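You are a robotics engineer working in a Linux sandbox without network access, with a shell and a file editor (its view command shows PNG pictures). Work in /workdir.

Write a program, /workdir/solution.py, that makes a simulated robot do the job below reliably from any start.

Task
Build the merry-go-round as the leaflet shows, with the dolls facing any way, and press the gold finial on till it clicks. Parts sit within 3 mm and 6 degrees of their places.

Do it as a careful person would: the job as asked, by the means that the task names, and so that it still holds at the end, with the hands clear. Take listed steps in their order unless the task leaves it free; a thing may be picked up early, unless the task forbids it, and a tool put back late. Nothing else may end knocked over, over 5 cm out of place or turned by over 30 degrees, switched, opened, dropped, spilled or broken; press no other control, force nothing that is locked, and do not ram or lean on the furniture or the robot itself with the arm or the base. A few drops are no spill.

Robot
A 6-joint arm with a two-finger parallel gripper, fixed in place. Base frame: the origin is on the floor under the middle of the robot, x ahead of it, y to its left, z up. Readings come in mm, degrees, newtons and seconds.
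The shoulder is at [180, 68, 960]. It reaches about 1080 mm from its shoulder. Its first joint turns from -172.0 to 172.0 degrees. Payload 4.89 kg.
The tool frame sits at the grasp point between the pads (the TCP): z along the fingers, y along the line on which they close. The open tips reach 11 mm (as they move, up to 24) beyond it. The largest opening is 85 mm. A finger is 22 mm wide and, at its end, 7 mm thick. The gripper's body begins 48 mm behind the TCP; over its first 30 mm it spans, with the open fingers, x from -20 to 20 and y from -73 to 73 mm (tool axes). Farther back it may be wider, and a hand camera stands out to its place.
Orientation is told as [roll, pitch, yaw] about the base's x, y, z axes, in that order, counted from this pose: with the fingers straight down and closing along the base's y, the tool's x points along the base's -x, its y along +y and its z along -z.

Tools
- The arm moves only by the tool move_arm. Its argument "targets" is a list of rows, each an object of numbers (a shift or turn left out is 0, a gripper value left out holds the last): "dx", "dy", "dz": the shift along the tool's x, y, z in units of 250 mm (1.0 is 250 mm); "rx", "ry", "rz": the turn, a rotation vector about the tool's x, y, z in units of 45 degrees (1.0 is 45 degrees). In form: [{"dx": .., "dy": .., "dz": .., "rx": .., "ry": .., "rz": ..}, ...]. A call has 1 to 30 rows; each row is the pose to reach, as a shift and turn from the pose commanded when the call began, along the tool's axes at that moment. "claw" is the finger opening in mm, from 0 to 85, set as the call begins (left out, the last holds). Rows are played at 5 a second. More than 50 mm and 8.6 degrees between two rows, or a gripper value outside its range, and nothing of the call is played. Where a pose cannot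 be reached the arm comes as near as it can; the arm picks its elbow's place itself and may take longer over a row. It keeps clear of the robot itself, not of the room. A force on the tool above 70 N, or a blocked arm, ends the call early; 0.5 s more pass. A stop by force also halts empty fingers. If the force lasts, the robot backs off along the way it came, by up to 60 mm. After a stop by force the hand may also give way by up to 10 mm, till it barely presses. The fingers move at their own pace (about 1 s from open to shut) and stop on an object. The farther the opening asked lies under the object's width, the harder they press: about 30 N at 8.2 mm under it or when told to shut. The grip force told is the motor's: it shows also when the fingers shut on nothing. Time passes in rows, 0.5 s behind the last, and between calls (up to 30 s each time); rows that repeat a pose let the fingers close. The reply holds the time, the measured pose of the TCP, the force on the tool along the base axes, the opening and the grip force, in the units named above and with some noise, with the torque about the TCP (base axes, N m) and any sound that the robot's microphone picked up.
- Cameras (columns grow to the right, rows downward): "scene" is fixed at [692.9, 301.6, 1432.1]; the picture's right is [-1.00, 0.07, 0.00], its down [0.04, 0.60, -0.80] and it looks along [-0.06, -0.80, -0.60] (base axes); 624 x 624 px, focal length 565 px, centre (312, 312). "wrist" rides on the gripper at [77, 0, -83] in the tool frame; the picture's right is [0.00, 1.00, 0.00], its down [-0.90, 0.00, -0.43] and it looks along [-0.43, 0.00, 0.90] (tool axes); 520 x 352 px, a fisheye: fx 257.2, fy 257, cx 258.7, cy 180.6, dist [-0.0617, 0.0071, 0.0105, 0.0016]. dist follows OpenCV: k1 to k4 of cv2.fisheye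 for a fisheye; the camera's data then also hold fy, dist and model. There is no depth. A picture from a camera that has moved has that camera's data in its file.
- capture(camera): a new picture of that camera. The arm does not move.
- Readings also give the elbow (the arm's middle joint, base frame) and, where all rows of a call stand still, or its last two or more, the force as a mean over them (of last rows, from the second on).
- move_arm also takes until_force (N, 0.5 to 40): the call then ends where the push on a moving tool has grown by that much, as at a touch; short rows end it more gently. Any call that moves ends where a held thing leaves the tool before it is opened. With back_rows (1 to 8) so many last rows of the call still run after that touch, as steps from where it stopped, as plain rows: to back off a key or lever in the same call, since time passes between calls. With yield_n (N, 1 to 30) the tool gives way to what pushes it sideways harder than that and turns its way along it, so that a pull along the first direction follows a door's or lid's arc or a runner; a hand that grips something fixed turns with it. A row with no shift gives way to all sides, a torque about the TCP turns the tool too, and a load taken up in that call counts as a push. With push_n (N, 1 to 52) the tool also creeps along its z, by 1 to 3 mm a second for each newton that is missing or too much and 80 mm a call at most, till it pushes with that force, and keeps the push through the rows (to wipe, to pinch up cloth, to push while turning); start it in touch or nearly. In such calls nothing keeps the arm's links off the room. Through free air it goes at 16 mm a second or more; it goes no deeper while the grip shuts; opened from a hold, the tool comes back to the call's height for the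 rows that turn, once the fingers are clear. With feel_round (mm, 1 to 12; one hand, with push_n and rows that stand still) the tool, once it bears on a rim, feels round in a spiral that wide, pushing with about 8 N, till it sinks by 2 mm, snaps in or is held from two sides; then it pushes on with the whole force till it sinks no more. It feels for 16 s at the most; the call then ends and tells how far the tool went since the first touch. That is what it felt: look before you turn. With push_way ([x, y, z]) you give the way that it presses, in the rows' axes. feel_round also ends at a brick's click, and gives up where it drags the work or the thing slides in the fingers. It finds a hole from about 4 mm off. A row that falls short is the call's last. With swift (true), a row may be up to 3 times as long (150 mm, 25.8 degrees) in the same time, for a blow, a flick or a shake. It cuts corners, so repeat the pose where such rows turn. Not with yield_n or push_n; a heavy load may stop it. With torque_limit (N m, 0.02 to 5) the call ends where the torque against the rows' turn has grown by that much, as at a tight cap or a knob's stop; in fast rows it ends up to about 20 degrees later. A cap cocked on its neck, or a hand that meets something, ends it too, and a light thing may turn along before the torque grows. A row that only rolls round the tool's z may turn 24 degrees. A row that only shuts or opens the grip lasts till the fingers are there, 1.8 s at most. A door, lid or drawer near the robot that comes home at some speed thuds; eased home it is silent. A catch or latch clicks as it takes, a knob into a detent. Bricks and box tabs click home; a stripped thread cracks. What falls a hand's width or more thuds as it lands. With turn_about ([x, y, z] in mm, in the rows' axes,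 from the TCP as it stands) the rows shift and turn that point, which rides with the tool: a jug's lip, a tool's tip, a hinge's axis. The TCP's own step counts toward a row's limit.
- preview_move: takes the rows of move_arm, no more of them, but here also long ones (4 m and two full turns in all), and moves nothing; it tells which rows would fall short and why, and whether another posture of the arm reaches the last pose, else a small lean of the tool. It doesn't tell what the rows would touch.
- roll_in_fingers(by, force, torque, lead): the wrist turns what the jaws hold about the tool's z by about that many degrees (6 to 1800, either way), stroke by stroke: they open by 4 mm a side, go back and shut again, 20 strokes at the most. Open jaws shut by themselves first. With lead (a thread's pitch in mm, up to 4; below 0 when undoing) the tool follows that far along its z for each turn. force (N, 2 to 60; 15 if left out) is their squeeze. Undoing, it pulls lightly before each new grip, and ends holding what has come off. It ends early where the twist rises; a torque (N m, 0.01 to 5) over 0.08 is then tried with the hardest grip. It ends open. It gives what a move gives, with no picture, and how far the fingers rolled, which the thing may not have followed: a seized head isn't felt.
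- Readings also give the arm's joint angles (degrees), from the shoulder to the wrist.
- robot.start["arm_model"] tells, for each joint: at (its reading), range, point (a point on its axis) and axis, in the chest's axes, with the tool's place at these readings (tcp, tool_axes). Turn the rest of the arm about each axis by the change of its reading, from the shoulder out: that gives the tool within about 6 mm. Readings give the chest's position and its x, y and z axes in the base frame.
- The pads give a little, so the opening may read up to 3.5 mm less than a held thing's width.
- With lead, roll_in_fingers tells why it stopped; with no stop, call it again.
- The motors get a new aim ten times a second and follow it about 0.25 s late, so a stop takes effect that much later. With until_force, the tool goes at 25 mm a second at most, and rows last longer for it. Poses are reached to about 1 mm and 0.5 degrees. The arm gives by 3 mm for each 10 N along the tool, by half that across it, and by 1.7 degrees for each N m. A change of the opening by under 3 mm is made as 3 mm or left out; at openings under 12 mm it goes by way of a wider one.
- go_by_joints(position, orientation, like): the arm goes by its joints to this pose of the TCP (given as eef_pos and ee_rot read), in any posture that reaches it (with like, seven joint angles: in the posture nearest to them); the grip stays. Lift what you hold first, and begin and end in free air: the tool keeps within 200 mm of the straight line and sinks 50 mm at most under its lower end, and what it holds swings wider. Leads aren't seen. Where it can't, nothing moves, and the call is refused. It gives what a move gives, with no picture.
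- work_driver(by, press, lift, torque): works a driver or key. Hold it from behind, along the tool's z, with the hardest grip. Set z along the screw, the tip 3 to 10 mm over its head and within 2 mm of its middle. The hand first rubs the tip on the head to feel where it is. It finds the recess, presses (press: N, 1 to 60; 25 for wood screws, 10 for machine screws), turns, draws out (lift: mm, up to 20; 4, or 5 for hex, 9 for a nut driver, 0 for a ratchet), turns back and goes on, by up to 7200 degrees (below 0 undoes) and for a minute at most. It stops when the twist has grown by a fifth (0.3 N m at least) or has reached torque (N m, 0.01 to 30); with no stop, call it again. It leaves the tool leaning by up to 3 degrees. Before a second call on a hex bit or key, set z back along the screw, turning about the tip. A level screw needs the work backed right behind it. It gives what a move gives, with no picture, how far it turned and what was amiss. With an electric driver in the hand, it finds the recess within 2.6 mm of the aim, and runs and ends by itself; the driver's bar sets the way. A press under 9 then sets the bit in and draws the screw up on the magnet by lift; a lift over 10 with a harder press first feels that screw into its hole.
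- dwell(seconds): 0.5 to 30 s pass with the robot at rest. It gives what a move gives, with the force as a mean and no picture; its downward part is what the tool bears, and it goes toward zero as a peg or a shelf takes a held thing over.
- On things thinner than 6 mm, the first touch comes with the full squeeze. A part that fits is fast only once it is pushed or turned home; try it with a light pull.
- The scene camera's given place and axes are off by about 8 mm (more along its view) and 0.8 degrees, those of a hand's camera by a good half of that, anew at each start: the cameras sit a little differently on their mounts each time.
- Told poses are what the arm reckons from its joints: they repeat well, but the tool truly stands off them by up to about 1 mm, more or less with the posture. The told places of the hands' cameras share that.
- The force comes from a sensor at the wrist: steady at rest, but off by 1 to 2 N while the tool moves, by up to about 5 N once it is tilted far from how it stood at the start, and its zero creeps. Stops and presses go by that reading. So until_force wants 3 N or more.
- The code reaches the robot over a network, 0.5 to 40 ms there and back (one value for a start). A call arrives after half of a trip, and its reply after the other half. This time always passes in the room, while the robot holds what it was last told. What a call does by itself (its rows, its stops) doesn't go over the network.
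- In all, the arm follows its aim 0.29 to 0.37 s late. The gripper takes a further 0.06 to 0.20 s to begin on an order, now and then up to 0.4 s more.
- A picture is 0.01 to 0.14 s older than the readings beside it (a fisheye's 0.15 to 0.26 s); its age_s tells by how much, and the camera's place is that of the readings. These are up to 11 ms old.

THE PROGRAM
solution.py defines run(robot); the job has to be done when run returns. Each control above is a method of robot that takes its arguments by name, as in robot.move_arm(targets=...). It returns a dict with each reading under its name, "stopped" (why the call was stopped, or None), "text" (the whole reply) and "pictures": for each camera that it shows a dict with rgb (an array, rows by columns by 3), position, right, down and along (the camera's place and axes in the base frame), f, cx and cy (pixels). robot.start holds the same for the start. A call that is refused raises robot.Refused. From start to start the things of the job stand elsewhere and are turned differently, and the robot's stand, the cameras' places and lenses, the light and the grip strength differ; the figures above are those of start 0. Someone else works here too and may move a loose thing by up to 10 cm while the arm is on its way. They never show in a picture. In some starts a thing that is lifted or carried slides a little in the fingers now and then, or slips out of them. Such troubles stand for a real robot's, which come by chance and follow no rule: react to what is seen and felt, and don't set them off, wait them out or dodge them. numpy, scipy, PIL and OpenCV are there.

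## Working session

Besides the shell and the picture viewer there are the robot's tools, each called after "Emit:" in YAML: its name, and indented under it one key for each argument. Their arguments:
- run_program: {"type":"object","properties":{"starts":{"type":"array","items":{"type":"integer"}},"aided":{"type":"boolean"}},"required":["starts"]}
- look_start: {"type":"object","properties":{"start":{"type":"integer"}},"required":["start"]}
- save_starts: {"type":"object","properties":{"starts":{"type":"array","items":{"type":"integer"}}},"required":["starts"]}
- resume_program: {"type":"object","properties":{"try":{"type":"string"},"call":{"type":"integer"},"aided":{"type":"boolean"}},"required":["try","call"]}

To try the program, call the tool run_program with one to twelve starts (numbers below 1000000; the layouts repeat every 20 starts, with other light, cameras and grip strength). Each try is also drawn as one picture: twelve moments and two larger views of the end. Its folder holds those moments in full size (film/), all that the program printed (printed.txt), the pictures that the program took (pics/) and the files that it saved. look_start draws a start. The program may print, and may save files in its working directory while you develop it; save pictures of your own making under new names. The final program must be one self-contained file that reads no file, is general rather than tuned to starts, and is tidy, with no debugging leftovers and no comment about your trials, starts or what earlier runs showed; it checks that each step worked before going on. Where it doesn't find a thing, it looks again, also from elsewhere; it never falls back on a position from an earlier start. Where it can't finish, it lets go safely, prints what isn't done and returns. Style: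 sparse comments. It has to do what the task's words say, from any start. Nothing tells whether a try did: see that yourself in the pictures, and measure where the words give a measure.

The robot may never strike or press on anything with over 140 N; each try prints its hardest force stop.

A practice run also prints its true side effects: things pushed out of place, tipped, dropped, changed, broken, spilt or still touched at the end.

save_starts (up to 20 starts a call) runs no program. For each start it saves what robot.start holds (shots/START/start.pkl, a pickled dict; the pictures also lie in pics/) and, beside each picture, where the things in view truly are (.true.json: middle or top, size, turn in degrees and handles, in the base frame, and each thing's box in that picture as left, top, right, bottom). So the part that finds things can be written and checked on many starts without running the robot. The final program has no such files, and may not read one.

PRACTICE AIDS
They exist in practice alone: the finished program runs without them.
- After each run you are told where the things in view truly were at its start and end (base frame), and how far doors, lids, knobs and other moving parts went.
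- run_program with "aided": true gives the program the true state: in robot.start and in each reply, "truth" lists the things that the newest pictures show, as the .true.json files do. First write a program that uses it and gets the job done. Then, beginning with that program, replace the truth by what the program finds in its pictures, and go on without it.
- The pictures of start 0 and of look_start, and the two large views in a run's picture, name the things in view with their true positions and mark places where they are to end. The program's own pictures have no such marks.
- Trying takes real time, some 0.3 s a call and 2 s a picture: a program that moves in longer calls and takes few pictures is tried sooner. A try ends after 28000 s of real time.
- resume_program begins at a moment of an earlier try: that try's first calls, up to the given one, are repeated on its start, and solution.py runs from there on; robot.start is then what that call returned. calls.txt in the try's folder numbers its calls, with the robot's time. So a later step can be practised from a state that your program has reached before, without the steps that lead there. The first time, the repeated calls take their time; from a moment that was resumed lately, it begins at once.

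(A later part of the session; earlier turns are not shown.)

View /tmp/m1.png

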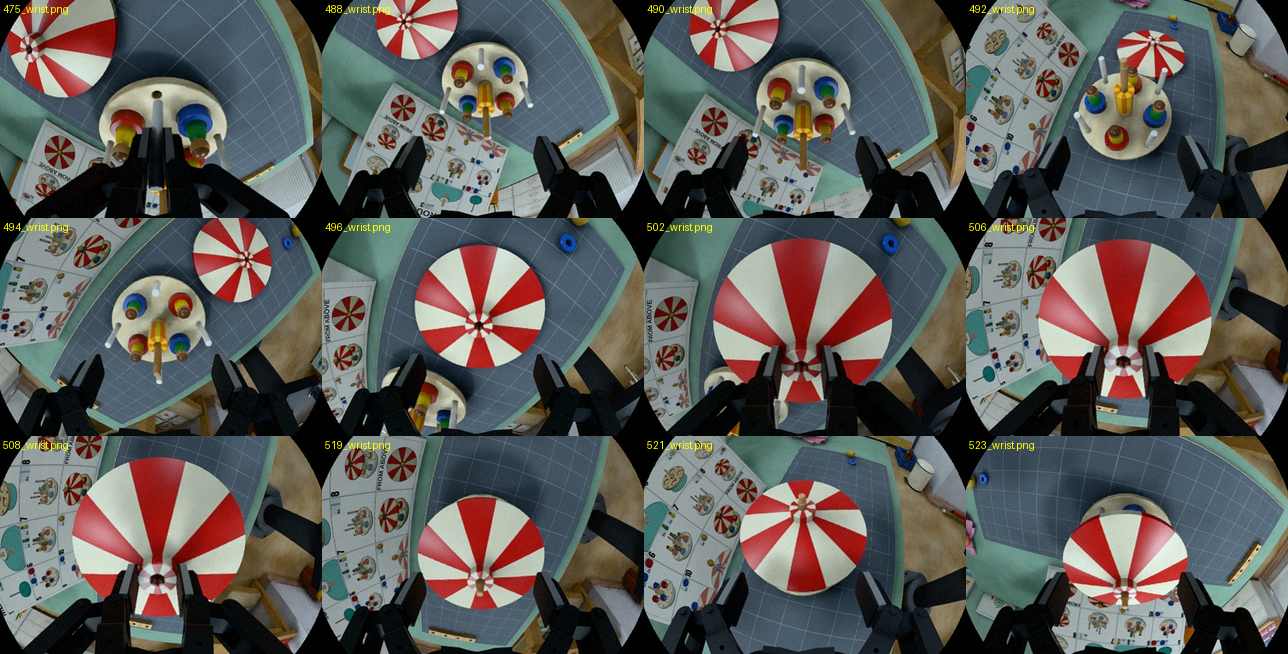

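```bash
cd /workdir && ls src && sed -n 1240,1552p solution.py
```

```text
a_base.py
b_view.py
c_hand.py
d_board.py
e_parts.py
f_room.py
g_find.py
h_arm.py
i_grip.py
j_cell.py
k_hands.py
l_job.py
          (170, -60, 332, 180, 30), (330, -90, 312, 90, 10), (250, -50, 292, 35, -15))


class Cell:
    """The robot with what it knows of the table."""

    def __init__(self, robot):
        self.robot, self.arm = robot, Arm(robot)
        wrist, (p, R) = View(robot.start["pictures"]["wrist"]), self.arm.pose
        self.camera = (R.T @ (wrist.told_p - p), R.T @ wrist.told_R)
        self.mount, self.grey, self.board = np.zeros(6), np.full(3, 110.0), None
        self.loose, self.built, self.illusions, self.held = [], [], [], None
        self.fixtures, self.rack, self.rack_full = np.zeros((0, 4)), np.zeros((0, 4)), True

    def look(self):
        picture = self.robot.capture(camera="wrist")["pictures"]["wrist"]
        told = View(picture)
        R = told.told_R @ self.camera[1].T
        view = View(picture, self.mount, (told.told_p - R @ self.camera[0], R), self.arm.gap)
        view.balance(self.board, self.grey)
        self.grey = view.grey
        return view

    def others(self, part=None):
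        return [other for other in self.loose + self.built + self.illusions if other is not part]

    def posts(self, without=(), extra=()):
        parts = [part for part in self.others() + list(extra) if part not in without]
        return np.vstack([self.fixtures, self.rack] + [posts_of(part) for part in parts])

    def ground(self, part=None):
        return Ground(self.board, self.others(part))

    def blanket(self, height):
        return np.array([[*self.board.centre[:2], 900.0, self.board.z + height]])

    def way_test(self, opening, posts):
        """A test of whether the hand, with what it holds, passes through a list of poses clear of these posts."""
        arm = self.arm
        fingers, body = hand_points(round(opening), round(min(opening, arm.gap)))
        between = ([self.held.world(skin)[::2] for skin in self.held.shape.skins] if self.held
                   else [fingers[::6] * [1, 0.5, 1], fingers[::6] * [1, 0, 1]])
        cloud = np.vstack([fingers[::3], body[::2]] + between)
        cramped = max(arm.chain.solve([arm.aim])[1][0], -20)

        def free(poses):
            for dense in (poses, subdivided(poses, 4)):
                _, spare, links = arm.chain.solve(dense)
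                needed = 6.0 if len(poses) < 3 else 10.0
                rooms = (body_room(step, cloud, link, posts, self.board) for step, link in zip(dense, links))
                if spare.min() < min(-0.9, cramped - 1) or any(room < needed for room in rooms):
                    return False
            return True

        return free

    def route(self, pose, opening):
        """The poses across that join the way up from here with the way down to a pose, clear of everything."""
        arm = self.arm
        free = self.way_test(opening, np.vstack([self.posts(), self.blanket(50 if apart(arm.aim[0], pose[0]) > 40 else -20)]))

        def join(start, end, rises):
            for heights in rises:
                ends = [(np.r_[p[:2], max(p[2], height)], R) for (p, R), height in zip((start, end), heights)]
                for level in (True, False) if self.held else (False,):
                    across = arm.sweep(*ends, level)
                    if free(across):
                        return across
            return None

        ceilings = [arm.chain.ceiling(end) for end in (arm.aim, pose)]
        heights = np.arange(min(arm.aim[0][2], pose[0][2], self.board.z + 330), self.board.z + 340, 18)
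        across = join(arm.aim, pose, [np.minimum(height, ceilings) for height in heights])
        if across:
            return across
        outward = unit(((arm.aim[0] + pose[0]) / 2 - arm.chain.points[0]) * [1, 1, 0])
        for out, height, lean in ((640, 250, 0), (700, 300, 20), (560, 330, 0)):
            for yaw in (yaw_of(arm.aim[1]), yaw_of(pose[1]), bearing(outward)):
                via = (np.r_[(arm.chain.points[0] + outward * out)[:2], self.board.z + height], rot(np.cross(outward, UP) * lean) @ attitude(yaw))
                first = join(arm.aim, via, [(min(height, ceilings[0]), 0) for height in heights[::2]])
                second = first and join(via, pose, [(0, min(height, ceilings[1])) for height in heights[::2]])
                if second:
                    return first + second
        raise Trouble("there is no free way to the next pose")

    def travel(self, pose, claw=None):
        arm = self.arm
        options = {} if claw is None else {"claw": claw}
        top, *across = self.route(pose, max(arm.gap, claw or 0))
        if top[0][2] > arm.aim[0][2] + 0.5:
            arm.go(arm.line(top[0], step=35))
        if across[-1][0][2] > pose[0][2] + 0.5:
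            arm.go(across, **options)
            across, options = arm.line(*pose, step=30), {}
        arm.go(across + [pose] * 2, **options)

    def room_at(self, pose):
        """The room round the wide open hand; none where it can't get."""
        _, spare, links = self.arm.chain.solve([pose])
        return body_room(pose, np.vstack(hand_points(85, 0))[::2], links[0], self.posts(), self.board) if spare[0] > 0 else 0.0

    def look_from(self, eye, yaw, lean):
        R = attitude(yaw, lean)
        self.travel((eye - R @ self.camera[0], R), None if self.held else 85)
        return self.look()

    def look_at(self, point, earlier=(), distance=270.0):
        """A view of a point from a new side."""
        options = []
        for yaw in range(0, 360, 30):
            for lean in (0, -12, 50):
                R = attitude(yaw, lean)
                eye = point - distance * (R @ self.camera[1])[:, 2]
                novelty = min([angle_between(eye - point, view.p - point) for view in earlier] + [40])
                options.append((np.linalg.norm(turn_of(R @ self.arm.aim[1].T)) - 12 * novelty, (eye - R @ self.camera[0], R), (eye, yaw, lean)))
        options.sort(key=lambda option: option[0])
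        for _, pose, place in options:
            if self.room_at(pose) > 20:
                return self.look_from(*place)
        raise Trouble("there is no place to look from")

    def look_round(self, point, count=3, distance=270.0):
        views = []
        for _ in range(count):
            views.append(self.look_at(point, views, distance))
        return views

    def overview(self):
        return [self.look_from(self.board.world([u, v, height]), self.board.yaw + yaw, lean) for u, v, height, yaw, lean in SURVEY]

    def free_spots(self, radius, near, without=()):
        """Places on the board with this much room round them, the nearest first."""
        u, v = np.meshgrid(np.arange(-380.0, 381, 10), np.arange(-130.0, 111, 10))
        spots, posts = self.board.world(np.stack([u, v, 0 * u], -1).reshape(-1, 3)), self.posts(without)
        room = np.minimum((np.linalg.norm(spots[:, None, :2] - posts[:, :2], axis=-1) - posts[:, 2]).min(1), self.board.inset(spots) + 25)
        return spots[np.argsort(np.linalg.norm(spots - near, axis=1) + 30 * (radius - room).clip(0))]

    def touch_board(self):
        """The board's height as the shut fingertips feel it, or None."""
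        arm = self.arm
        spot = self.free_spots(45, self.board.world([0, -100, 0]))[0]
        self.travel((spot + UP * (tip_reach(0) + 62), attitude(self.board.yaw + 90)), claw=0)
        touched = arm.shift(-52 * UP, step=5, until_force=6) or arm.shift(-18 * UP, step=1.5, until_force=4)
        height = arm.pose[0][2] - tip_reach(0)
        arm.shift(60 * UP)
        return height if touched and abs(height - self.board.z) < 4 else None

    def survey(self):
        """Finds the board, the hand camera's mounting, the things to keep clear of and the parts."""
        scene = View(self.robot.start["pictures"]["scene"])
        for shift in ([0, 0, 60], [0, 120, 0], None):
            self.board = board_in_scene(scene)
            if self.board:
                break
            if shift is None:
                raise Stuck("the project board is not to be seen")
            self.arm.shift(np.array(shift, float))
            scene = View(self.robot.capture(camera="scene")["pictures"]["scene"])
        for _ in range(3):
            self.fixtures = self.blanket(AXLE_TOP + 5)
            views = self.overview()
            _, self.board, agreeing, error = calibrate(views, self.board)
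            if agreeing > 300 and error < 0.45:
                break
        else:
            raise Stuck("the board's grid is not to be seen")
        for view in views + [scene]:
            view.balance(self.board, self.grey)
        self.fixtures = np.vstack([leaflet_posts(self.board, find_leaflet(views + [scene], self.board)), cloth_posts(views, self.board)])
        self.loose = find_parts(KIT, views, self.board, [], self.fixtures)
        self.note_rack()
        height = self.touch_board()
        self.mount, self.board, _, _ = calibrate(views, self.board, height)
        self.loose = [self.refit(part, views) for part in self.loose]

    def note_rack(self):
        poles = [part for part in self.loose if part.sunk and part.score > SURE]
        if poles and self.rack_full:
            self.rack = rack_posts(poles)

    def note(self, part):
        """Enters a find; it may take the place of a more doubtful one."""
        doubted = [old for old in self.loose if old.kind == part.kind and old.score <= SURE]
        same = [old for old in doubted if overlap(old, part)]
        self.loose.append(part)
        if same or len(doubted) + (part.score <= SURE) > self.missing()[part.kind]:
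            self.loose.remove(min((same or doubted) + [part], key=lambda old: (old.score, apart(old.p, part.p))))

    def doubt(self, part):
        """Notes that the hand had no luck with a find; the second time, a weak one counts as an illusion."""
        part.misses += 1
        if part.misses > 1 and part.score < CERTAIN:
            self.loose.remove(part)
            self.illusions.append(part)

    def refit(self, part, views, chief=False):
        """A loose part's pose in new views; a poor fit competes with a fresh search on the spot."""
        fit = fit_loose(part, showing(views, part.middle), self.ground(part), self.others(part))
        if fit.score < (CERTAIN if chief else SURE):
            known = [other for other in self.others(part) if other.score > CONVINCING]
            for rival in find_parts(Counter([part.kind]), views, self.board, known, self.fixtures, part.middle * [1, 1, 0], part.shape.radius + 50):
                if rival.score > (fit.score + 0.06 if chief else CERTAIN):
                    return replace(rival, sunk=min(rival.sunk, part.sunk), misses=part.misses)
        return fit

    def missing(self):
        """How many parts of each kind are not known for sure to be somewhere."""
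        known = self.built + [part for part in self.loose if part.score > SURE] + [self.held] * bool(self.held)
        return {kind: count - sum(part.kind == kind for part in known) for kind, count in KIT.items()}

    def take_stock(self, views, centre=None, reach=170.0, wanted=None):
        """Checks the loose parts that the views show and finds those that are missing, round a centre or anywhere."""
        for i, part in enumerate(self.loose):
            chief = part.kind == wanted and apart(part.middle, centre) < 10
            near = [view for view in views if chief or in_sight(view, part, self.others(part))]
            if near and (centre is None or apart(part.middle, centre) < reach):
                fit = self.refit(part, near, chief)
                if fit.score > (CONVINCING if chief or part.score <= SURE else SURE):
                    self.loose[i] = replace(fit, score=max(fit.score, part.score * (apart(fit.middle, part.middle) < 5)))
                elif fit.score < 0.25 or chief:
                    self.loose[i] = replace(part, score=0.0)
        if any(count > 0 for count in self.missing().values()):
            sure = self.built + self.illusions + [part for part in self.loose if part.score > SURE]
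            for part in find_parts(self.missing(), views, self.board, sure, self.fixtures, centre, reach):
                self.note(part)
            self.note_rack()

    def examine(self, part):
        self.take_stock(self.look_round(part.middle, distance=240), part.middle, wanted=part.kind)

    def search(self, kind, centre):
        """Looks for the missing parts of a kind, first round a place and then all over the table."""
        views = []
        for _ in range(3 if centre is not None else 0):
            views.append(self.look_at(np.r_[centre[:2], self.board.z], views))
            self.take_stock(views, centre, 220)
            if self.missing()[kind] <= 0:
                return
        self.take_stock(views + self.overview())
        for u, v in ((-300, 170), (300, 170), (0, 130), (-430, 0), (430, 0), (-250, -200), (250, -200), (0, -200)):
            if self.missing()[kind] <= 0:
                return
            spot = self.board.world([u, v, 0])
            self.take_stock(self.look_round(spot, 2, 300), spot, 220)


# ---------------------------------------------------------------- taking and setting down

def fit_held(guess, view, doubt=0.0):
    """How well a view agrees with a guess at the held part's pose, and that pose as measured."""
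    likely, across = guess.carried(*view.tool), view.tool[1][:, 1]
    frame = np.array([np.cross(across, likely.axis), across, likely.axis]).T
    rise, tilt = (0.3, 0.4) if likely.stance == "upright" and not doubt else (0.6, 1.5)
    fit = refine(likely, [view], around(likely, (0.7, 0.25, rise), (0.3, tilt, 5), frame), (5, 3, 2, 2))
    off = frame.T @ (fit.middle - likely.middle)
    return fit.score - doubt - 0.06 * (off[0] ** 2 + off[2] ** 2) - 0.01 * angle_between(fit.axis, likely.axis) ** 2, fit.within(*view.tool)


def slides_of(held, down, farthest):
    """Poses into which a part may have sagged and swung between the pads."""
    pads = UP * 8
    return [replace(held, p=pads + R @ (held.p - pads) + way * down, R=R @ held.R)
            for way in np.arange(0, farthest, 2.5) for R in (rot([0, angle, 0]) for angle in np.arange(-13.5, 14, 4.5))]


class Handler(Cell):
    """Takes loose parts, keeps track of them in the fingers and sets them down."""

    def __init__(self, robot):
        super().__init__(robot)
        self.gripped, self.downs, self.slides = None, [], Counter()

    def planner(self, goals, leans):
        def plan(part, without=()):
            return plan_grip(self.arm, part, goals, leans, self.posts([part, *without]), self.ground(part))
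        return plan

    def resting_poses(self, part):
        """Lists of poses in which a part could wait on a free piece of the board, the better list first."""
        shape = part.shape
        size = max(shape.radius, shape.height / 2)
        spots = self.free_spots(size + (15 if size > 60 else 50), self.board.world([0.5 * self.board.local(part.p)[0], -80, 0]), [part])
        spot = next(spot for spot in spots if apart(spot, self.built[0].p) > 130 + size)
        upright = Part(part.kind, spot, np.eye(3), 1.0)
        lying = Part(part.kind, spot + [-shape.height / 2, 0, shape.radius], rot([0, 90, 0]), 1.0, "lying")
        flipped = replace(lying, R=lying.R @ rot(UP * 180))
        lying_anew = [pose for pose in turned(lying, 30) + turned(flipped, 30) if angle_between(pose.axis, part.axis) > 40]
        lists = [turned(upright, 15)] + [lying_anew] * int(shape.radius < 1.2 * shape.height)
        return lists[::-1] if part.kind == "finial" else lists

    def way_to_shift(self, part, without=()):
        """A planner and its grip that bring a part to a better place, or None."""
        toppled = part.stance == "lying" or (part.axis[2] < 0 and not part.shape.reversible)
        for goals in self.resting_poses(part):
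            plan = self.planner(goals, LYING_LEAN if toppled else ANY_LEAN + (72, -60))
            grip = plan(part, without)
            if grip:
                return plan, grip
        return None

    def in_the_way(self, part, plan):
        """The fewest neighbours that have to go before a part can be taken."""
        def room(other):
            return apart(other.middle, part.middle) - other.shape.radius

        beside = sorted((other for other in self.loose if other is not part and room(other) < 150), key=room)
        for free in (plan, self.way_to_shift):
            if beside and free(part, beside):
                for other in beside[::-1]:
                    rest = [kept for kept in beside if kept is not other]
                    beside = rest if rest and free(part, rest) else beside
                return beside
        return []
```

```bash
cd /workdir && sed -n 1,260p solution.py
```

```text
"""Builds the toy merry-go-round of the leaflet and presses its finial on."""
import itertools
from collections import Counter
from dataclasses import dataclass, field, replace
from functools import lru_cache

import cv2
import numpy as np
from scipy import ndimage as ndi
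from scipy.optimize import least_squares, minimize
from scipy.spatial.transform import Rotation

UP = np.array([0.0, 0.0, 1.0])
DOWNWARD = np.diag([-1.0, 1.0, -1.0])


class Trouble(Exception):
    """A step did not work; it may be tried again."""


class Stuck(Exception):
    """The job cannot go on."""


def unit(v):
    return v / (np.linalg.norm(v, axis=-1, keepdims=True) + 1e-12)


def rot(vector):
    return Rotation.from_rotvec(vector, degrees=True).as_matrix()


def turn_of(matrix):
    return Rotation.from_matrix(matrix).as_rotvec(degrees=True)


def heading(angle):
    return np.array([np.cos(np.radians(angle)), np.sin(np.radians(angle)), 0.0])


def bearing(v):
    return np.degrees(np.arctan2(v[1], v[0]))


def wrap(angle, period=360.0):
    return (angle + period / 2) % period - period / 2


def apart(a, b):
    return float(np.hypot(a[0] - b[0], a[1] - b[1]))


def angle_between(a, b):
    return float(np.degrees(np.arccos(np.clip(unit(a) @ unit(b), -1, 1))))


def swing(a, b):
    """The shortest rotation that takes direction a to b."""
    axis = np.cross(a, b)
    if np.linalg.norm(axis) < 1e-9:
        axis = np.cross(a, [0.6, 0.8, 0.1])
    return rot(unit(axis) * angle_between(a, b))


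def attitude(yaw, lean=0.0):
    """Tool axes; a positive lean brings the hand camera over the fingertips."""
    return rot(UP * yaw) @ rot([0, lean, 0]) @ DOWNWARD


def ramp(x, low, high):
    return np.clip((x - low) / (high - low), 0, 1)


# ---------------------------------------------------------------- pictures

def greenness(r, g, b):
    return np.log(g) - 0.55 * np.log(r) - 0.45 * np.log(b)


def pale(r, g, b):
    return ramp(r, 1.15, 1.45) * ramp(-greenness(r, g, b), -0.14, -0.08)


COLOURS = {
    "table": lambda r, g, b: ramp(greenness(r, g, b), 0.04, 0.11) * ramp(-np.abs(np.log(r / b)), -0.6, -0.4) * ramp(g / r, 0.9, 1.0),
    "grey": lambda r, g, b: ramp(-np.abs(greenness(r, g, b)), -0.1, -0.06) * ramp(-np.abs(np.log(r / b) + 0.05), -0.5, -0.35) * ramp(g, 0.3, 0.4),
    "teal": lambda r, g, b: ramp((np.minimum(g, b) - r) / g, 0.15, 0.35) * ramp(g / b, 0.72, 0.85),
    "red": lambda r, g, b: ramp((r - np.maximum(g, b)) / r, 0.18, 0.42) * ramp((b - g) / r, -0.22, -0.12) * ramp((g - b) / r, -0.2, -0.1),
    "blue": lambda r, g, b: np.interp((b - np.maximum(r, g)) / b, (0.12, 0.28, 0.55), (0, 0.55, 1.25)),
    "green": lambda r, g, b: ramp((g - np.maximum(r, b)) / g, 0.17, 0.33),
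    "yellow": lambda r, g, b: (0.6 * ramp((r - b) / r, 0.4, 0.62) * ramp((g - b) / r, 0.16, 0.3)
                               + 0.5 * ramp((r - b) / r, 0.16, 0.3) * ramp((g - b) / r, 0.08, 0.16) * ramp(r / g, 0.95, 1.05)),
    "warm": lambda r, g, b: ramp((r - b) / r, 0.16, 0.34) * ramp(r / g, 0.95, 1.08),
    "striped": lambda r, g, b: 0.6 * COLOURS["warm"](r, g, b) + 0.6 * ramp((r - b) / r, 0.4, 0.62) * ramp((g - b) / r, 0.05, 0.16),
    "orange": lambda r, g, b: -g / r,
    "head": lambda r, g, b: np.interp(g / r, (0.36, 0.48, 0.76, 0.88), (0, 1, 1, 0)) * ramp((g - b) / r, 0.04, 0.12) * ramp(b / r, 0.08, 0.18),
    "paper": pale,
    "white": lambda r, g, b: pale(r, g, b) * ramp(b / r, 0.7, 0.85),
    "wood": lambda r, g, b: (np.maximum(pale(r, g, b) * ramp(-b / r, -0.98, -0.9), ramp((r - b) / r, 0.1, 0.24) * ramp(r / g, 0.96, 1.04))
                             * ramp(g / r, 0.55, 0.68)),
    "canopy": lambda r, g, b: np.maximum(COLOURS["red"](r, g, b), np.maximum(pale(r, g, b), COLOURS["wood"](r, g, b))),
    "light": lambda r, g, b: 1.8 * np.log((r + g + b) / 3),
    "plain": lambda r, g, b: -4 * np.hypot(np.log(r / b) - 0.03, 2.5 * greenness(r, g, b)),
    "chalk": lambda r, g, b: ramp(r, 0.6, 0.9) * ramp(-np.abs(greenness(r, g, b)), -0.13, -0.08) * ramp(b / r, 0.6, 0.74),
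    "pink": lambda r, g, b: ramp((r - g) / r, 0.15, 0.25) * ramp((b - g) / r, 0.03, 0.09),
}


class View:
    """One picture with its camera."""

    def __init__(self, picture, mount=np.zeros(6), tool=None, gap=85.0):
        self.rgb = np.asarray(picture["rgb"])[..., :3].astype(np.float32)
        self.told_p = np.array(picture["position"], float)
        self.told_R = Rotation.from_matrix(np.array([picture[k] for k in ("right", "down", "along")]).T).as_matrix()
        self.f = np.array([picture["f"], picture.get("fy", picture["f"])])
        self.c = np.array([picture["cx"], picture["cy"]])
        self.k = picture.get("dist")
        self.tool, self.gap = tool, gap
        self.open = np.ones(self.rgb.shape[:2], np.float32)
        self.grey, self.maps = np.full(3, 110.0, np.float32), {}
        self.remount(mount)
        if self.k is not None:
            rows, columns = np.indices(self.open.shape)
            self.open[np.hypot(columns - self.c[0], rows - self.c[1]) > 0.96 * self.f[0]] = 0
        if tool is not None:
            for low, high in hand_boxes(gap, fingers_only=True):
                self.blank(box_corners(low - 1.5, high + 1.5) @ tool[1].T + tool[0])

    def remount(self, mount):
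        self.p = self.told_p + self.told_R @ mount[:3]
        self.R = self.told_R @ rot(mount[3:])

    def _radial(self, t):
        s = t * t
        return 1 + s * (self.k[0] + s * (self.k[1] + s * (self.k[2] + s * self.k[3])))

    def project(self, points):
        q = (points - self.p) @ self.R
        if self.k is None:
            return q[..., :2] / np.maximum(q[..., 2:], 1.0) * self.f + self.c
        r = np.hypot(q[..., 0], q[..., 1]) + 1e-9
        t = np.minimum(np.arctan2(r, q[..., 2]), 1.5)
        return q[..., :2] * (t * self._radial(t) / r)[..., None] * self.f + self.c

    def ray(self, uv):
        a = (np.asarray(uv, float) - self.c) / self.f
        if self.k is None:
            return unit(np.concatenate([a, np.ones_like(a[..., :1])], -1)) @ self.R.T
        r = t = np.linalg.norm(a, axis=-1, keepdims=True) + 1e-9
        for _ in range(8):
            t = r / self._radial(t)
        return np.concatenate([a / r * np.sin(t), np.cos(t)], -1) @ self.R.T

    def on_level(self, uv, z):
        d = self.ray(uv)
        return self.p + d * ((z - self.p[2]) / np.minimum(d[..., 2:], -0.02))

    @staticmethod
    def sample(image, uv, how=cv2.INTER_LINEAR):
        flat = np.asarray(uv, np.float32).reshape(-1, 2)
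        rows = np.pad(flat, ((0, -len(flat) % 256 or 256), (0, 0))).reshape(-1, 256, 2)
        out = cv2.remap(image, rows, None, how).reshape((-1,) + image.shape[2:])
        return out[:len(flat)].reshape(np.shape(uv)[:-1] + image.shape[2:])

    def shows(self, uv):
        return self.sample(self.open, uv) > 0.99

    def balance(self, board, fallback):
        """Takes the board's grey as the measure of the light's colour and strength."""
        u, v = np.meshgrid(np.linspace(-410, 410, 83), np.linspace(-150, 150, 31))
        points = board.world(np.stack([u, v, 0 * u], -1).reshape(-1, 3))
        pixels = np.round(self.project(points) / 3) * 3
        pixels = np.unique(pixels[self.shows(pixels)], axis=0)
        rgb = self.sample(self.rgb, pixels) + 1
        logs = np.log(rgb / fallback * fallback.mean())
        plain = (np.abs(logs[:, 1] - 0.55 * logs[:, 0] - 0.45 * logs[:, 2]) < 0.08) & (np.abs(logs[:, 0] - logs[:, 2]) < 0.4)
        rgb = rgb[plain & (rgb.mean(1) > 35) & (rgb.mean(1) < 175)]
        self.grey, self.maps = np.median(rgb, axis=0) if len(rgb) > 40 else fallback, {}

    def colour(self, name):
        if name not in self.maps:
            if "rgb" not in self.maps:
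                tint = self.grey / self.grey.mean() / np.float32([0.95, 1.0, 1.05])
                self.maps["rgb"] = (cv2.GaussianBlur(self.rgb, (0, 0), 0.7) / tint + 4) / (self.grey.mean() + 4)
            self.maps[name] = np.float32(COLOURS[name](*np.moveaxis(self.maps["rgb"], -1, 0)))
        return self.maps[name]

    def blank(self, edges):
        """Leaves out the part of the picture that a convex body covers."""
        steps = np.linspace(0, 1, 7)[:, None, None, None]
        points = (edges[:, None] * steps + edges[None] * (1 - steps)).reshape(-1, 3)
        points = points[(points - self.p) @ self.R[:, 2] > 5]
        if len(points) > 2:
            hull = cv2.convexHull(self.project(points).clip(-4000, 4000).astype(np.float32))
            cv2.fillConvexPoly(self.open, np.round(hull).astype(np.int32), 0)


# ---------------------------------------------------------------- the hand's shape

def tip_reach(gap):
    """How far the fingertips stand beyond the TCP at an opening."""
    return 11.0 + 0.93 * (np.sqrt(57.15 ** 2 - (gap / 2 - 4.9) ** 2) - 43.0)


def hand_boxes(gap, fingers_only=False, tip=None):
    tip, half = tip or tip_reach(gap), gap / 2
    boxes = []
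    for low, high in (((-11, half, tip - 24), (11, half + 7.5, tip)),
                      ((-11, half, tip - 38), (11, half + 13, tip - 24)),
                      ((-15, half + 4, tip - 52), (15, half + 30, tip - 34)),
                      ((-19.5, half / 2 + 4, -62), (19.5, half / 2 + 52, tip - 48)),
                      ((-19.5, 0, -100), (19.5, half / 3 + 59, -58))):
        boxes += [(low, high), ((low[0], -high[1], low[2]), (high[0], -low[1], high[2]))]
    boxes.append(((-20, -38, -85), (20, 38, -48)))
    if not fingers_only:
        boxes += [((-53, -17, -118), (-30, 17, -83)), ((64, -13, -112), (94, 13, -80)), ((35, -7, -130), (70, 7, -103))]
    return [(np.array(low, float), np.array(high, float)) for low, high in boxes]


def box_corners(low, high):
    return np.array([[x, y, z] for x in (low[0], high[0]) for y in (low[1], high[1]) for z in (low[2], high[2])])


@lru_cache(maxsize=64)
def hand_points(gap, closing_to):
    """Points on the fingers' ends and on the rest of the hand, in the tool's frame."""
    clouds = []
    for i, (low, high) in enumerate(hand_boxes(gap, tip=tip_reach(closing_to))):
        ticks = [np.linspace(a, b, 2 + int((b - a) / (4.5 if i < 4 else 9))) for a, b in zip(low, high)]
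        points = np.stack(np.meshgrid(*ticks), -1).reshape(-1, 3)
        clouds.append(points[(np.isclose(points, low) | np.isclose(points, high)).any(1)])
    barrel = [37.5 * heading(a) - depth * UP for a in range(0, 360, 15) for depth in range(85, 201, 12)]
    return np.vstack(clouds[:4]), np.vstack(clouds[4:] + [barrel])


# ---------------------------------------------------------------- the board

BOARD_HALF = np.array([430.0, 170.0])
BOARD_THICK = 8.0
GRID_STEP = np.array([49.78, 49.35])


class Board:
    """The grey project board: u runs along it, v away from the robot."""

    def __init__(self, x):
        self.x = np.array(x, float)
        self.centre, self.z, self.yaw = self.x[:3], self.x[2], self.x[3]
        self.axes = rot(UP * self.yaw)

    def world(self, local):
        return np.asarray(local, float) @ self.axes.T + self.centre

    def local(self, points):
        return (points - self.centre) @ self.axes

    def inset(self, points):
        """How far points lie inside the board's edge."""
        return (BOARD_HALF - np.abs(self.local(points)[..., :2])).min(-1)
```

```bash
cd /workdir && grep -n "^SHAPES\|^HOLDS\|^KIT\|^LIFT\|^AXLE_TOP\|^class \|^def read_turn\|^def refine\|^def find_parts\|^def plan_grip\|^CONVINCING\|^SURE\|^def posts_of" solution.py; sed -n '/^class Shape/,/^def refine/p' solution.py | head -190
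```

```text
17:class Trouble(Exception):
21:class Stuck(Exception):
109:class View:
244:class Board:
361:class Shape:
396:AXLE_TOP, PLINTH_TOP = 178.0, 18.0
398:SHAPES = {
422:class Part:
568:def refine(part, views, prior, reaches=(8, 6, 4, 3, 2, 2), others=()):
616:def read_turn(part, views):
693:def posts_of(part):
718:KIT = {"plinth": 1, "canopy": 1, "deck": 1, "red tub": 2, "blue tub": 2, "column": 1, "green doll": 2,
722:CONVINCING, SURE, CERTAIN = 0.4, 0.54, 0.7
725:class Ground:
868:def find_parts(wanted, views, board, known, blocked, centre=None, reach=160.0):
920:class Chain:
972:class Arm:
1084:LIFT = 72.0
1088:class Hold:
1100:HOLDS = {
1116:class Grip:
1215:def plan_grip(arm, part, goals, leans, posts, ground):
1243:class Cell:
1505:class Handler(Cell):
1664:class Seat:
1687:class Job(Handler):
class Shape:
    """A turned part: convex pieces as (colour, [(radius, height)]), rims as (x, y, height, radius, bright side, facing).

    A pattern that repeats every period degrees has marks: (colour, sign, radius, height, angle, width in degrees).
    """
    pieces: list
    rims: list = field(default_factory=list)
    period: float = 0.0
    marks: tuple = ()
    reversible: bool = False

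    def __post_init__(self):
        self.radius = max(r for _, outline in self.pieces for r, _ in outline)
        self.height = max(h for _, outline in self.pieces for _, h in outline)
        turn = np.linspace(0, 2 * np.pi, 96 if self.radius > 30 else 40, endpoint=False)
        self.colour = self.pieces[0][0]
        self.skins = [np.array([(r * np.cos(a), r * np.sin(a), h) for r, h in outline for a in turn]) for _, outline in self.pieces]


def tube(colour, radius, height, bore, *pattern):
    rims = [(0, 0, height, bore, -1, 1), (0, 0, 0, bore, -1, -1)]
    if colour == "white":
        rims += [(0, 0, height, radius, 1, 1), (0, 0, 0, radius, 1, -1)]
    return Shape([(colour, [(radius, 0), (radius, height)])], rims, *pattern, reversible=True)


def tub(colour):
    return Shape([(colour, [(18.3, 0), (19.6, 0.6), (20.1, 2), (20.1, 20), (19.6, 21.4), (18.3, 22)])], [(0, 0, 22, 12.3, -1, 1)])


def doll(colour):
    return Shape([(colour, [(10.8, 0), (10.8, 19.2), (6, 37)]), ("head", ball(10.3, 45.7))])


DECK_TOP, SEAT_CIRCLE, POLE_CIRCLE = 16.0, 56.0, 76.0
AXLE_TOP, PLINTH_TOP = 178.0, 18.0

SHAPES = {
    "plinth": Shape([("teal", [(70, 0), (70, 11.5), (60, 16), (30, PLINTH_TOP)]),
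                     ("warm", [(5, PLINTH_TOP), (5, AXLE_TOP - 11), (4, AXLE_TOP)])]),
    "ring": tube("white", 19.5, 8, 5.5),
    "deck": Shape([("wood", [(89, 0), (89, DECK_TOP)]), (None, [(15, DECK_TOP), (15, 32)])],
                  [(0, 0, DECK_TOP, 89, 1, 1), (0, 0, 32, 5.5, -1, 1)]
                  + [(*(SEAT_CIRCLE * heading(90 * i))[:2], DECK_TOP, 20.6, -1, 1) for i in range(4)]
                  + [(*(POLE_CIRCLE * heading(45 + 90 * i))[:2], DECK_TOP, 5.5, -1, 1) for i in range(4)],
                  90, ("light", -1, POLE_CIRCLE, DECK_TOP, 45, 8)),
    "column": tube("striped", 15, 56.3, 5.3, 60, ("orange", 1, 10.5, 56, 15, 30)),
    "red tub": tub("red"),
    "blue tub": tub("blue"),
    "yellow doll": doll("yellow"),
    "green doll": doll("green"),
    "pole": Shape([("white", [(5, 0), (5, 84)])], reversible=True),
    "canopy": Shape([("canopy", [(94, 0), (94, 11.5), (17, 36.5)]), (None, [(16, 36), (16, 50)])], [(0, 0, 50, 5.5, -1, 1)],
                    60, ("red", 1, 65, 21, 15, 30)),
    "collar": Shape([("blue", [(12.5, 0), (14, 5), (12.5, 10)])], [(0, 0, 10, 6.3, -1, 1), (0, 0, 0, 6.3, -1, -1)], reversible=True),
    "finial": Shape([("yellow", [(10, 0), (12.2, 4), (13.3, 10), (13.3, 13), (12, 20), (7.4, 26)]), ("yellow", [(7.4, 26), (1.3, 36.5)])],
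                    [(0, 0, 0, 4.5, -1, -1)]),
}


@dataclass(eq=False)
class Part:
    """A part's pose: p is the middle of its foot, R's third column its axis."""
    kind: str
    p: np.ndarray
    R: np.ndarray
    score: float = 0.0
    stance: str = "upright"
    sunk: float = 0.0
    misses: int = 0

    @property
    def shape(self):
        return SHAPES[self.kind]

    @property
    def axis(self):
        return self.R[:, 2]

    @property
    def middle(self):
        return self.at(self.shape.height / 2)

    def at(self, height):
        return self.p + self.axis * height

    def world(self, local):
        return local @ self.R.T + self.p

    def carried(self, p, R):
        return replace(self, p=R @ self.p + p, R=R @ self.R)

    def within(self, p, R):
        return replace(self, p=R.T @ (self.p - p), R=R.T @ self.R)


def outlines(part, eye):
    """Each piece's outline as seen from a point: (corners in a flat view, corners on the part)."""
    toward = unit(part.middle - eye)
    if part.shape.radius > 30 and np.linalg.norm(part.middle - eye) < 220:
        toward = unit(toward + unit(-part.axis * np.sign((eye - part.p) @ part.axis)))
    frame = swing(UP, toward)

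    def flat(points):
        q = (points - eye) @ frame
        return (q[:, :2] / np.maximum(q[:, 2:], 0.05 * np.linalg.norm(q, axis=1, keepdims=True)) * 1000).astype(np.float32)

    hulls = []
    for skin in part.shape.skins:
        seen = flat(part.world(skin))
        order = cv2.convexHull(seen, returnPoints=False)[:, 0]
        hulls.append((seen[order], skin[order]))
    return flat, hulls


def inside(hull, points, margin=0.0):
    edge = unit(np.roll(hull, -1, 0) - hull)
    offset = points[:, None] - hull
    return (edge[:, 0] * offset[..., 1] - edge[:, 1] * offset[..., 0]).min(1) > -margin


def contour_points(view, part, spacing):
    """The part's visible edges: (colour or None for a rim, points on the part, pixels, outward normals)."""
    flat, hulls = outlines(part, view.p)
    eye = (view.p - part.p) @ part.R
    scale = view.f[0] / np.linalg.norm(part.middle - view.p)
    order = np.argsort([abs(np.clip(eye[2], s[:, 2].min(), s[:, 2].max()) - eye[2]) for s in part.shape.skins])
    found = []

    def add(colour, points, tangents, sign, keep):
        keep &= points[:, 2] >= part.sunk - 0.01
        uv = view.project(part.world(points))
        t = unit(view.project(part.world(points + 0.2 * tangents)) - uv)
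        found.append((colour, points[keep], uv[keep], (sign * t[:, ::-1] * [1, -1])[keep]))

    for x, y, h, r, bright, facing in part.shape.rims:
        if facing * unit(eye - [x, y, h])[2] > 0.4:
            a = np.linspace(0, 2 * np.pi, int(np.clip(2 * np.pi * r * scale / spacing, 12, 80)), endpoint=False)
            points = np.stack([x + r * np.cos(a), y + r * np.sin(a), h + 0 * a], 1)
            keep = np.ones(len(a), bool)
            for (hull, _), skin in zip(hulls, part.shape.skins):
                if facing > 0 and skin[:, 2].min() >= h - 0.1:
                    keep &= ~inside(hull, flat(part.world(points)), 15)
            add(None, points, np.stack([-np.sin(a), np.cos(a), 0 * a], 1), -facing * bright, keep)
    for i, ((colour, _), (hull, corners)) in enumerate(zip(part.shape.pieces, hulls)):
        if colour:
            run = np.r_[0, np.cumsum(np.linalg.norm(np.roll(hull, -1, 0) - hull, axis=1))]
            marks = np.linspace(0, run[-1], int(np.clip(run[-1] * view.f[0] / 1000 / spacing, 16, 90)), endpoint=False)
            k = np.searchsorted(run, marks, side="right") - 1
            step = (np.roll(corners, -1, 0) - corners)[k]
            points = corners[k] + step * ((marks - run[k]) / np.diff(run)[k])[:, None]
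            keep = np.ones(len(k), bool)
            for j, (other, _) in enumerate(hulls):
                behind = list(order).index(j) > list(order).index(i)
                if j != i and not (behind and part.shape.pieces[j][0] not in (None, colour)):
                    keep &= ~inside(other, flat(part.world(points)), 500 / view.f[0])
            add(colour, points, unit(step), 1, keep)
    return [entry for entry in found if len(entry[1])]


def edge_contrast(view, colour, strip):
    """How much more like the part it looks just inside each point of the strips than just outside."""
    def inner_outer(name):
        profile = ndi.uniform_filter1d(view.sample(view.colour(name), strip).mean(1), 3, axis=1)
        return np.roll(profile, 4, 1), np.roll(profile, -4, 1)

    def step(name):
        return np.subtract(*inner_outer(name)).clip(0, 1)

    if colour == "white":
        return np.maximum(step("light"), step("plain")) * inner_outer("chalk")[0]
    return step(colour or "light")


def measure_edges(view, part, reach, others):
    """Looks across each expected edge for the true one."""
    steps = np.arange(-reach - 4, reach + 4.1, 0.5)
    out = []
    for colour, points, uv, normal in contour_points(view, part, 3.0):
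        keep = view.shows(uv + 3 * normal) & view.shows(uv - 3 * normal)
        for other in others:
            flat, hulls = outlines(other, view.p)
            for (hull, corners) in hulls:
                where = part.world(points)
                nearer = np.linalg.norm(other.world(corners.mean(0)) - view.p) < np.linalg.norm(where - view.p, axis=1)
                if other.shape.radius > 30:
                    nearer = where[:, 2] < other.world(corners)[:, 2].max() - 3
                keep &= ~(nearer & inside(hull, flat(where), 2500 / view.f[0]))
        if not keep.any():
            continue
```

```bash
cd /workdir && sed -n '/^class Arm/,/^class Cell/p' solution.py
```

```text
class Arm:
    """Plays poses as rows and keeps the pose last commanded."""

    def __init__(self, robot):
        self.robot, self.chain, self.heard = robot, Chain(robot.start), ""
        self.read(robot.start)
        self.aim, self.mishaps = self.pose, []

    def dislike(self, pose):
        """A cost for poses like those in which something went wrong."""
        return sum(12.0 for p, R in self.mishaps if apart(p, pose[0]) < 50 and np.linalg.norm(turn_of(R.T @ pose[1])) < 28)

    def read(self, reply):
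        self.heard += str(reply.get("heard", ""))
        self.reply, self.gap = reply, reply["finger_gap"]
        self.pose = (np.array(reply["eef_pos"], float), Rotation.from_euler("xyz", reply["ee_rot"], degrees=True).as_matrix() @ DOWNWARD)

    def play(self, poses, **options):
        """Returns why the motion was stopped, or None."""
        for first in range(0, len(poses), 30):
            p0, R0 = self.aim
            rows = [dict(zip(("dx", "dy", "dz", "rx", "ry", "rz"), np.r_[R0.T @ (p - p0) / 250, turn_of(R0.T @ R) / 45].tolist()))
                    for p, R in poses[first:first + 30]]
            try:
                self.read(self.robot.move_arm(targets=rows, **options))
            except self.robot.Refused as refusal:
                raise Trouble(f"the arm refused a move: {refusal}")
            self.aim = poses[first:first + 30][-1]
            stopped = self.reply["stopped"] or ("out of reach" if "out of reach" in self.reply["text"] else None)
            if stopped or "push_n" in options or "yield_n" in options:
                self.aim = self.pose
            if stopped:
                return stopped
        return None

    def go(self, poses, **options):
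        stopped = self.play(poses, **options)
        if stopped:
            raise Trouble(f"a move was {stopped}")

    def line(self, p, R=None, step=40.0):
        """Poses on the straight way to a near pose."""
        p0, R0 = self.aim
        turn = np.zeros(3) if R is None else turn_of(R @ R0.T)
        count = 1 + int(max(np.linalg.norm(p - p0) / step, np.linalg.norm(turn) / 8))
        return [(p0 + (p - p0) * share, rot(turn * share) @ R0) for share in np.arange(1, count + 1) / count]

    def shift(self, by, step=40.0, **options):
        return self.play(self.line(self.aim[0] + by, step=step), **options)

    def set_claw(self, opening):
        self.play([self.aim], claw=float(np.clip(opening, 0, 85)))
        for _ in range(3):
            before = self.gap
            self.play([self.aim])
            if abs(self.gap - before) < 0.3:
                break

    def sweep(self, start, end, level=False):
        """Poses from start to end, turned the way that the last joint allows.

        With level, the lean turns along with the yaw, which keeps a held part level; without, the wrist goes straighter.
        """
        (p0, R0), (p1, R1) = start, end
        q = self.chain.solve([start, end])[0]
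        leans = [turn_of(swing(-UP, R[:, 2])) for R in (R0, R1)]
        yaws = [yaw_of(rot(-lean) @ R) for lean, R in zip(leans, (R0, R1))]
        rolled = (q[1, 0] - q[1, 5]) - (q[0, 0] - q[0, 5])
        yaw = rolled + wrap(yaws[1] - yaws[0] - rolled)
        change = rot(-UP * yaw * level) @ leans[1] - leans[0]
        count = 1 + int(max(np.linalg.norm(p1 - p0) / 42, np.hypot(yaw, np.linalg.norm(change)) / 7.5))
        while True:
            poses = [(p0 + (p1 - p0) * t, rot(rot(UP * yaw * t * level) @ (leans[0] + change * t)) @ attitude(yaws[0] + yaw * t))
                     for t in np.linspace(0, 1, count + 1)]
            if max(np.linalg.norm(turn_of(a[1].T @ b[1])) for a, b in zip(poses, poses[1:])) < 8.2:
                return poses
            count += 1


def subdivided(poses, count):
    return [(p + (q - p) * share, rot(turn_of(S @ R.T) * share) @ R)
            for (p, R), (q, S) in zip(poses, poses[1:]) for share in np.arange(count) / count] + poses[-1:]


def distance_to(points, posts, board):
    """How near points come to the posts or the floor."""
    nearest = (points[:, 2] - board.floor(points)).min()
    low, high = points.min(0), points.max(0)
    posts = posts[(posts[:, 3] > low[2] - 30) & (np.maximum(low[:2] - posts[:, :2], posts[:, :2] - high[:2]).max(1) < posts[:, 2] + 30 + LINK_RADIUS)]
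    if len(posts):
        points = points[points[:, 2] < posts[:, 3].max() + 30]
        side = np.hypot(points[:, :1] - posts[:, 0], points[:, 1:2] - posts[:, 1]) - posts[:, 2]
        nearest = min(nearest, np.hypot(side.clip(0), (points[:, 2:] - posts[:, 3]).clip(0)).min())
    return nearest


def gap_beside(points, posts, board):
    """The sideways room that points have; none if they touch the floor."""
    if (points[:, 2] - board.floor(points)).min() < 0.4:
        return -1.0
    posts = posts[(posts[:, 3] > points[:, 2].min() - 0.4) & (np.linalg.norm(posts[:, :2] - points[0, :2], axis=1) < posts[:, 2] + 130)]
    side = np.hypot(points[:, :1] - posts[:, 0], points[:, 1:2] - posts[:, 1]) - posts[:, 2]
    return np.where(points[:, 2:] < posts[:, 3] + 0.4, side, 30.0).min(initial=30.0)


def body_room(pose, body, links, posts, board):
    return min(distance_to(body @ pose[1].T + pose[0], posts, board),
               distance_to(links - UP * LINK_RADIUS, posts + [0, 0, LINK_RADIUS, 0], board) + 4)


# ---------------------------------------------------------------- choosing grips

LIFT = 72.0


@dataclass
class Hold:
    """How a kind is gripped: on this radius between two heights, the pads no lower than lowest, by leans in order of liking."""
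    radius: float
    zone: tuple
    lowest: float
    leans: tuple


ANY_LEAN = (0, 15, -15, 30, 45, -30, 56, -40, -50, 64)
SLIM_LEAN = (0, 15, -15, -30, 58, 24, -40, 66, -50, 50, 40)
POLE_LEAN = (-15, -30, 0, 58, -40, 15, 66, -50, 50, 24, 40, 80, 75)
LYING_LEAN = (90, -90, 78, 70, 110, -70, -110, 55, 125, -125, -55, 40, 140, -140, -40)
HOLDS = {
    "ring": Hold(20, (1, 8), 1.0, (54, 58, -40)),
    "deck": Hold(15, (17, 32), 17.2, (50, 55, -40)),
    "column": Hold(15, (15, 50), 12, (58, 52, 64, -40, 45, -50)),
    "red tub": Hold(20, (9, 22), 9, ANY_LEAN),
    "blue tub": Hold(20, (9, 22), 9, ANY_LEAN),
    "yellow doll": Hold(11, (13, 25), 13, SLIM_LEAN),
    "green doll": Hold(11, (13, 25), 13, SLIM_LEAN),
    "pole": Hold(5, (35, 65), 35, POLE_LEAN),
    "canopy": Hold(16, (38, 50), 38.2, ANY_LEAN),
    "collar": Hold(14, (1, 10), 1.0, ANY_LEAN),
    "finial": Hold(13.2, (8, 15), 0.0, (72, 64, 78, 55, 45, -45, -55)),
}


@dataclass
class Grip:
    """A planned grip: the tool's pose, the opening to come with, the part in the tool's frame and the last joint's angle."""
    pose: tuple
    opening: float
    held: Part
    roll: float
    cost: float


def seat_in_pads(kind, lean, down, drop):
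    """Where the part's foot lies in the tool's frame; the pads end at most drop under the zone's middle, along down."""
    hold = HOLDS[kind]
    tip, axis = tip_reach(2 * hold.radius), attitude(0, lean)[2]
    middle = np.mean(hold.zone)
    x, z = np.meshgrid(np.arange(-16, 16.1, 0.5), np.arange(tip - 30, tip + 4, 0.5))
    spots = np.stack([x.ravel(), 0 * x.ravel(), z.ravel()], 1)
    corners = np.array([[-11, 0, tip], [11, 0, tip]])[:, None] - spots
    allowed = (((corners @ -axis).max(0) <= middle - hold.lowest) | (abs(lean) >= 90)) & ((corners @ down).max(0) <= drop)
    line = spots[:, None] + (np.linspace(*hold.zone, 15) - middle)[:, None] * axis
    depth = np.minimum(11 - np.abs(line[..., 0]), np.minimum(tip - line[..., 2], line[..., 2] - tip + 36))
    merit = np.sqrt(depth.clip(0, 9)).mean(1) * allowed
    return (spots[merit.argmax()] - middle * axis, merit.max()) if merit.max() > 0.5 else (None, 0.0)


def tool_for(held, goal):
    R = goal.R @ held.R.T
    return goal.p - R @ held.p, R


def squared(held):
    """A held part, spun about its axis till its y lies along the pads' line."""
    x = unit(np.cross([0, 1, 0], held.axis))
    return replace(held, R=np.array([x, np.cross(held.axis, x), held.axis]).T)


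def turned(part, step):
    turns = [rot(UP * turn) for turn in np.arange(0, 360, step)]
    return [replace(part, p=part.middle + R @ (part.p - part.middle), R=R @ part.R) for R in turns]


def rate(chain, poses, helds, lift, rooms, posts, board, slack=0.0):
    """Grips for those poses where the hand fits with one of these rooms round the part, and can rise by lift."""
    width, posts = 2 * HOLDS[helds[0].kind].radius, posts - [0, 0, slack, slack]
    angles, spares, links = chain.solve(poses)
    above = chain.solve([(p + UP * lift, R) for p, R in poses])[1]
    spares = np.where(above > 0, np.minimum(spares, above + 5), -1)
    grips = []
    for i in np.flatnonzero(spares > 0):
        options = []
        for opening in width + np.array(rooms):
            fingers, body = hand_points(opening, width)
            beside = gap_beside(fingers @ poses[i][1].T + poses[i][0], posts, board)
            room = body_room(poses[i], body, links[i], posts, board) if beside > 1.5 else 0.0
            if room > 3.5 and distance_to(body @ poses[i][1].T + poses[i][0], posts_of(helds[i].carried(*poses[i])), board) > 3.5 - slack:
                cost = 30 * np.exp(-beside / 3) + 30 * np.exp(-room / 6) + 8 * np.exp(-spares[i] / 8) + 0.3 * (width + rooms[0] - opening)
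                options.append(Grip(poses[i], opening, helds[i], angles[i, 5], cost))
                if beside > (opening - width) / 2 - 2:
                    break
        grips += sorted(options, key=lambda grip: grip.cost)[:1]
    return grips


def picks_of(chain, part, lean, posts, ground):
    """The ways to take a part by one lean between the tool and the part's axis."""
    hold, shape = HOLDS[part.kind], part.shape
    poses, helds, extras, lying = [], [], [], part.stance == "lying"
    for end in [part] + [upside_down(part)] * shape.reversible:
        centre = end.at(np.mean(hold.zone))
        if lying:
            frame = rot(UP * bearing(end.axis)) @ rot([0, angle_between(end.axis, UP), 0])
            spins = [side + roll for side in (0, 180) for roll in (0, -15, 15, -30, 30)]
        elif shape.period:
            frame, spins = end.R, shape.marks[4] + np.arange(0, 360, 30)
        else:
            frame, spins = swing(UP, end.axis), np.arange(0, 360, 10)
        for spin in spins:
            R = frame @ rot(UP * spin) @ attitude(0, lean)
            if R[2, 2] > -0.3:
                continue
            # Beside a step in the floor the fingers may go down into the gap or stay above the step.
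            sides = centre + np.array([[-1, 1]] * 2)[..., None] * R[:, 1] * (hold.radius + np.array([7, 18])[:, None, None])
            levels = np.maximum(ground.level(sides), ground.level(centre) if lying else -np.inf)
            for level in levels[:1 + (levels[1] > levels[0]).any()]:
                foot, merit = seat_in_pads(part.kind, lean, -R[2], (sides[0, :, 2] - level).min() - 1.0)
                if foot is not None:
                    poses.append((end.p - R @ foot, R))
                    held = replace(end.within(*poses[-1]), sunk=0.0)
                    helds.append(held if shape.period and not lying else squared(held))
                    extras.append(25 * abs(R[2, 1]) + 3 * (3 - merit))
    grips = rate(chain, poses, helds, LIFT, (18, 10), posts, ground.board) if poses else []
    return [replace(grip, cost=grip.cost + extras[helds.index(grip.held)]) for grip in grips]


def places_for(chain, held, goals, posts, board, slack=0.0):
    """The ways to set a held part down in one of these poses."""
    lift = max(board.z + AXLE_TOP + 20 - goals[0].p[2], 50)
    return rate(chain, [tool_for(held, goal) for goal in goals], [held] * len(goals), lift, (7,), posts, board, slack)


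def plan_grip(arm, part, goals, leans, posts, ground):
    """The best way to take a part such that it can be set down in one of the goals, or None."""
    best = None
    for rank, lean in enumerate(leans):
        if best and best.cost < 2.0 * rank + 4:
            break
        picks = [replace(grip, cost=grip.cost + 2.0 * rank + arm.dislike(grip.pose) + np.linalg.norm(turn_of(grip.pose[1] @ arm.aim[1].T)) / 30)
                 for grip in picks_of(arm.chain, part, lean, posts, ground)]
        known = {}
        for grip in sorted(picks, key=lambda grip: grip.cost)[:10]:
            if best and best.cost < grip.cost:
                break
            key = (*grip.held.p.round(1), *grip.held.R[:, 0].round(2))
            if key not in known:
                known[key] = places_for(arm.chain, grip.held, goals, posts, ground.board)
            total = grip.cost + min((place.cost + abs(place.roll - grip.roll) / 60 for place in known[key]), default=np.inf)
            if total < (best.cost if best else np.inf):
                best = replace(grip, cost=total)
    return best


# ---------------------------------------------------------------- looking and moving

# Camera places (u, v, height) over the board with the tool's yaw from the board's and its lean.
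SURVEY = ((-330, -90, 312, 90, 10), (-170, -60, 332, 0, 30), (0, -130, 342, 90, 0), (0, -20, 330, 90, -15),
          (170, -60, 332, 180, 30), (330, -90, 312, 90, 10), (250, -50, 292, 35, -15))


class Cell:
```

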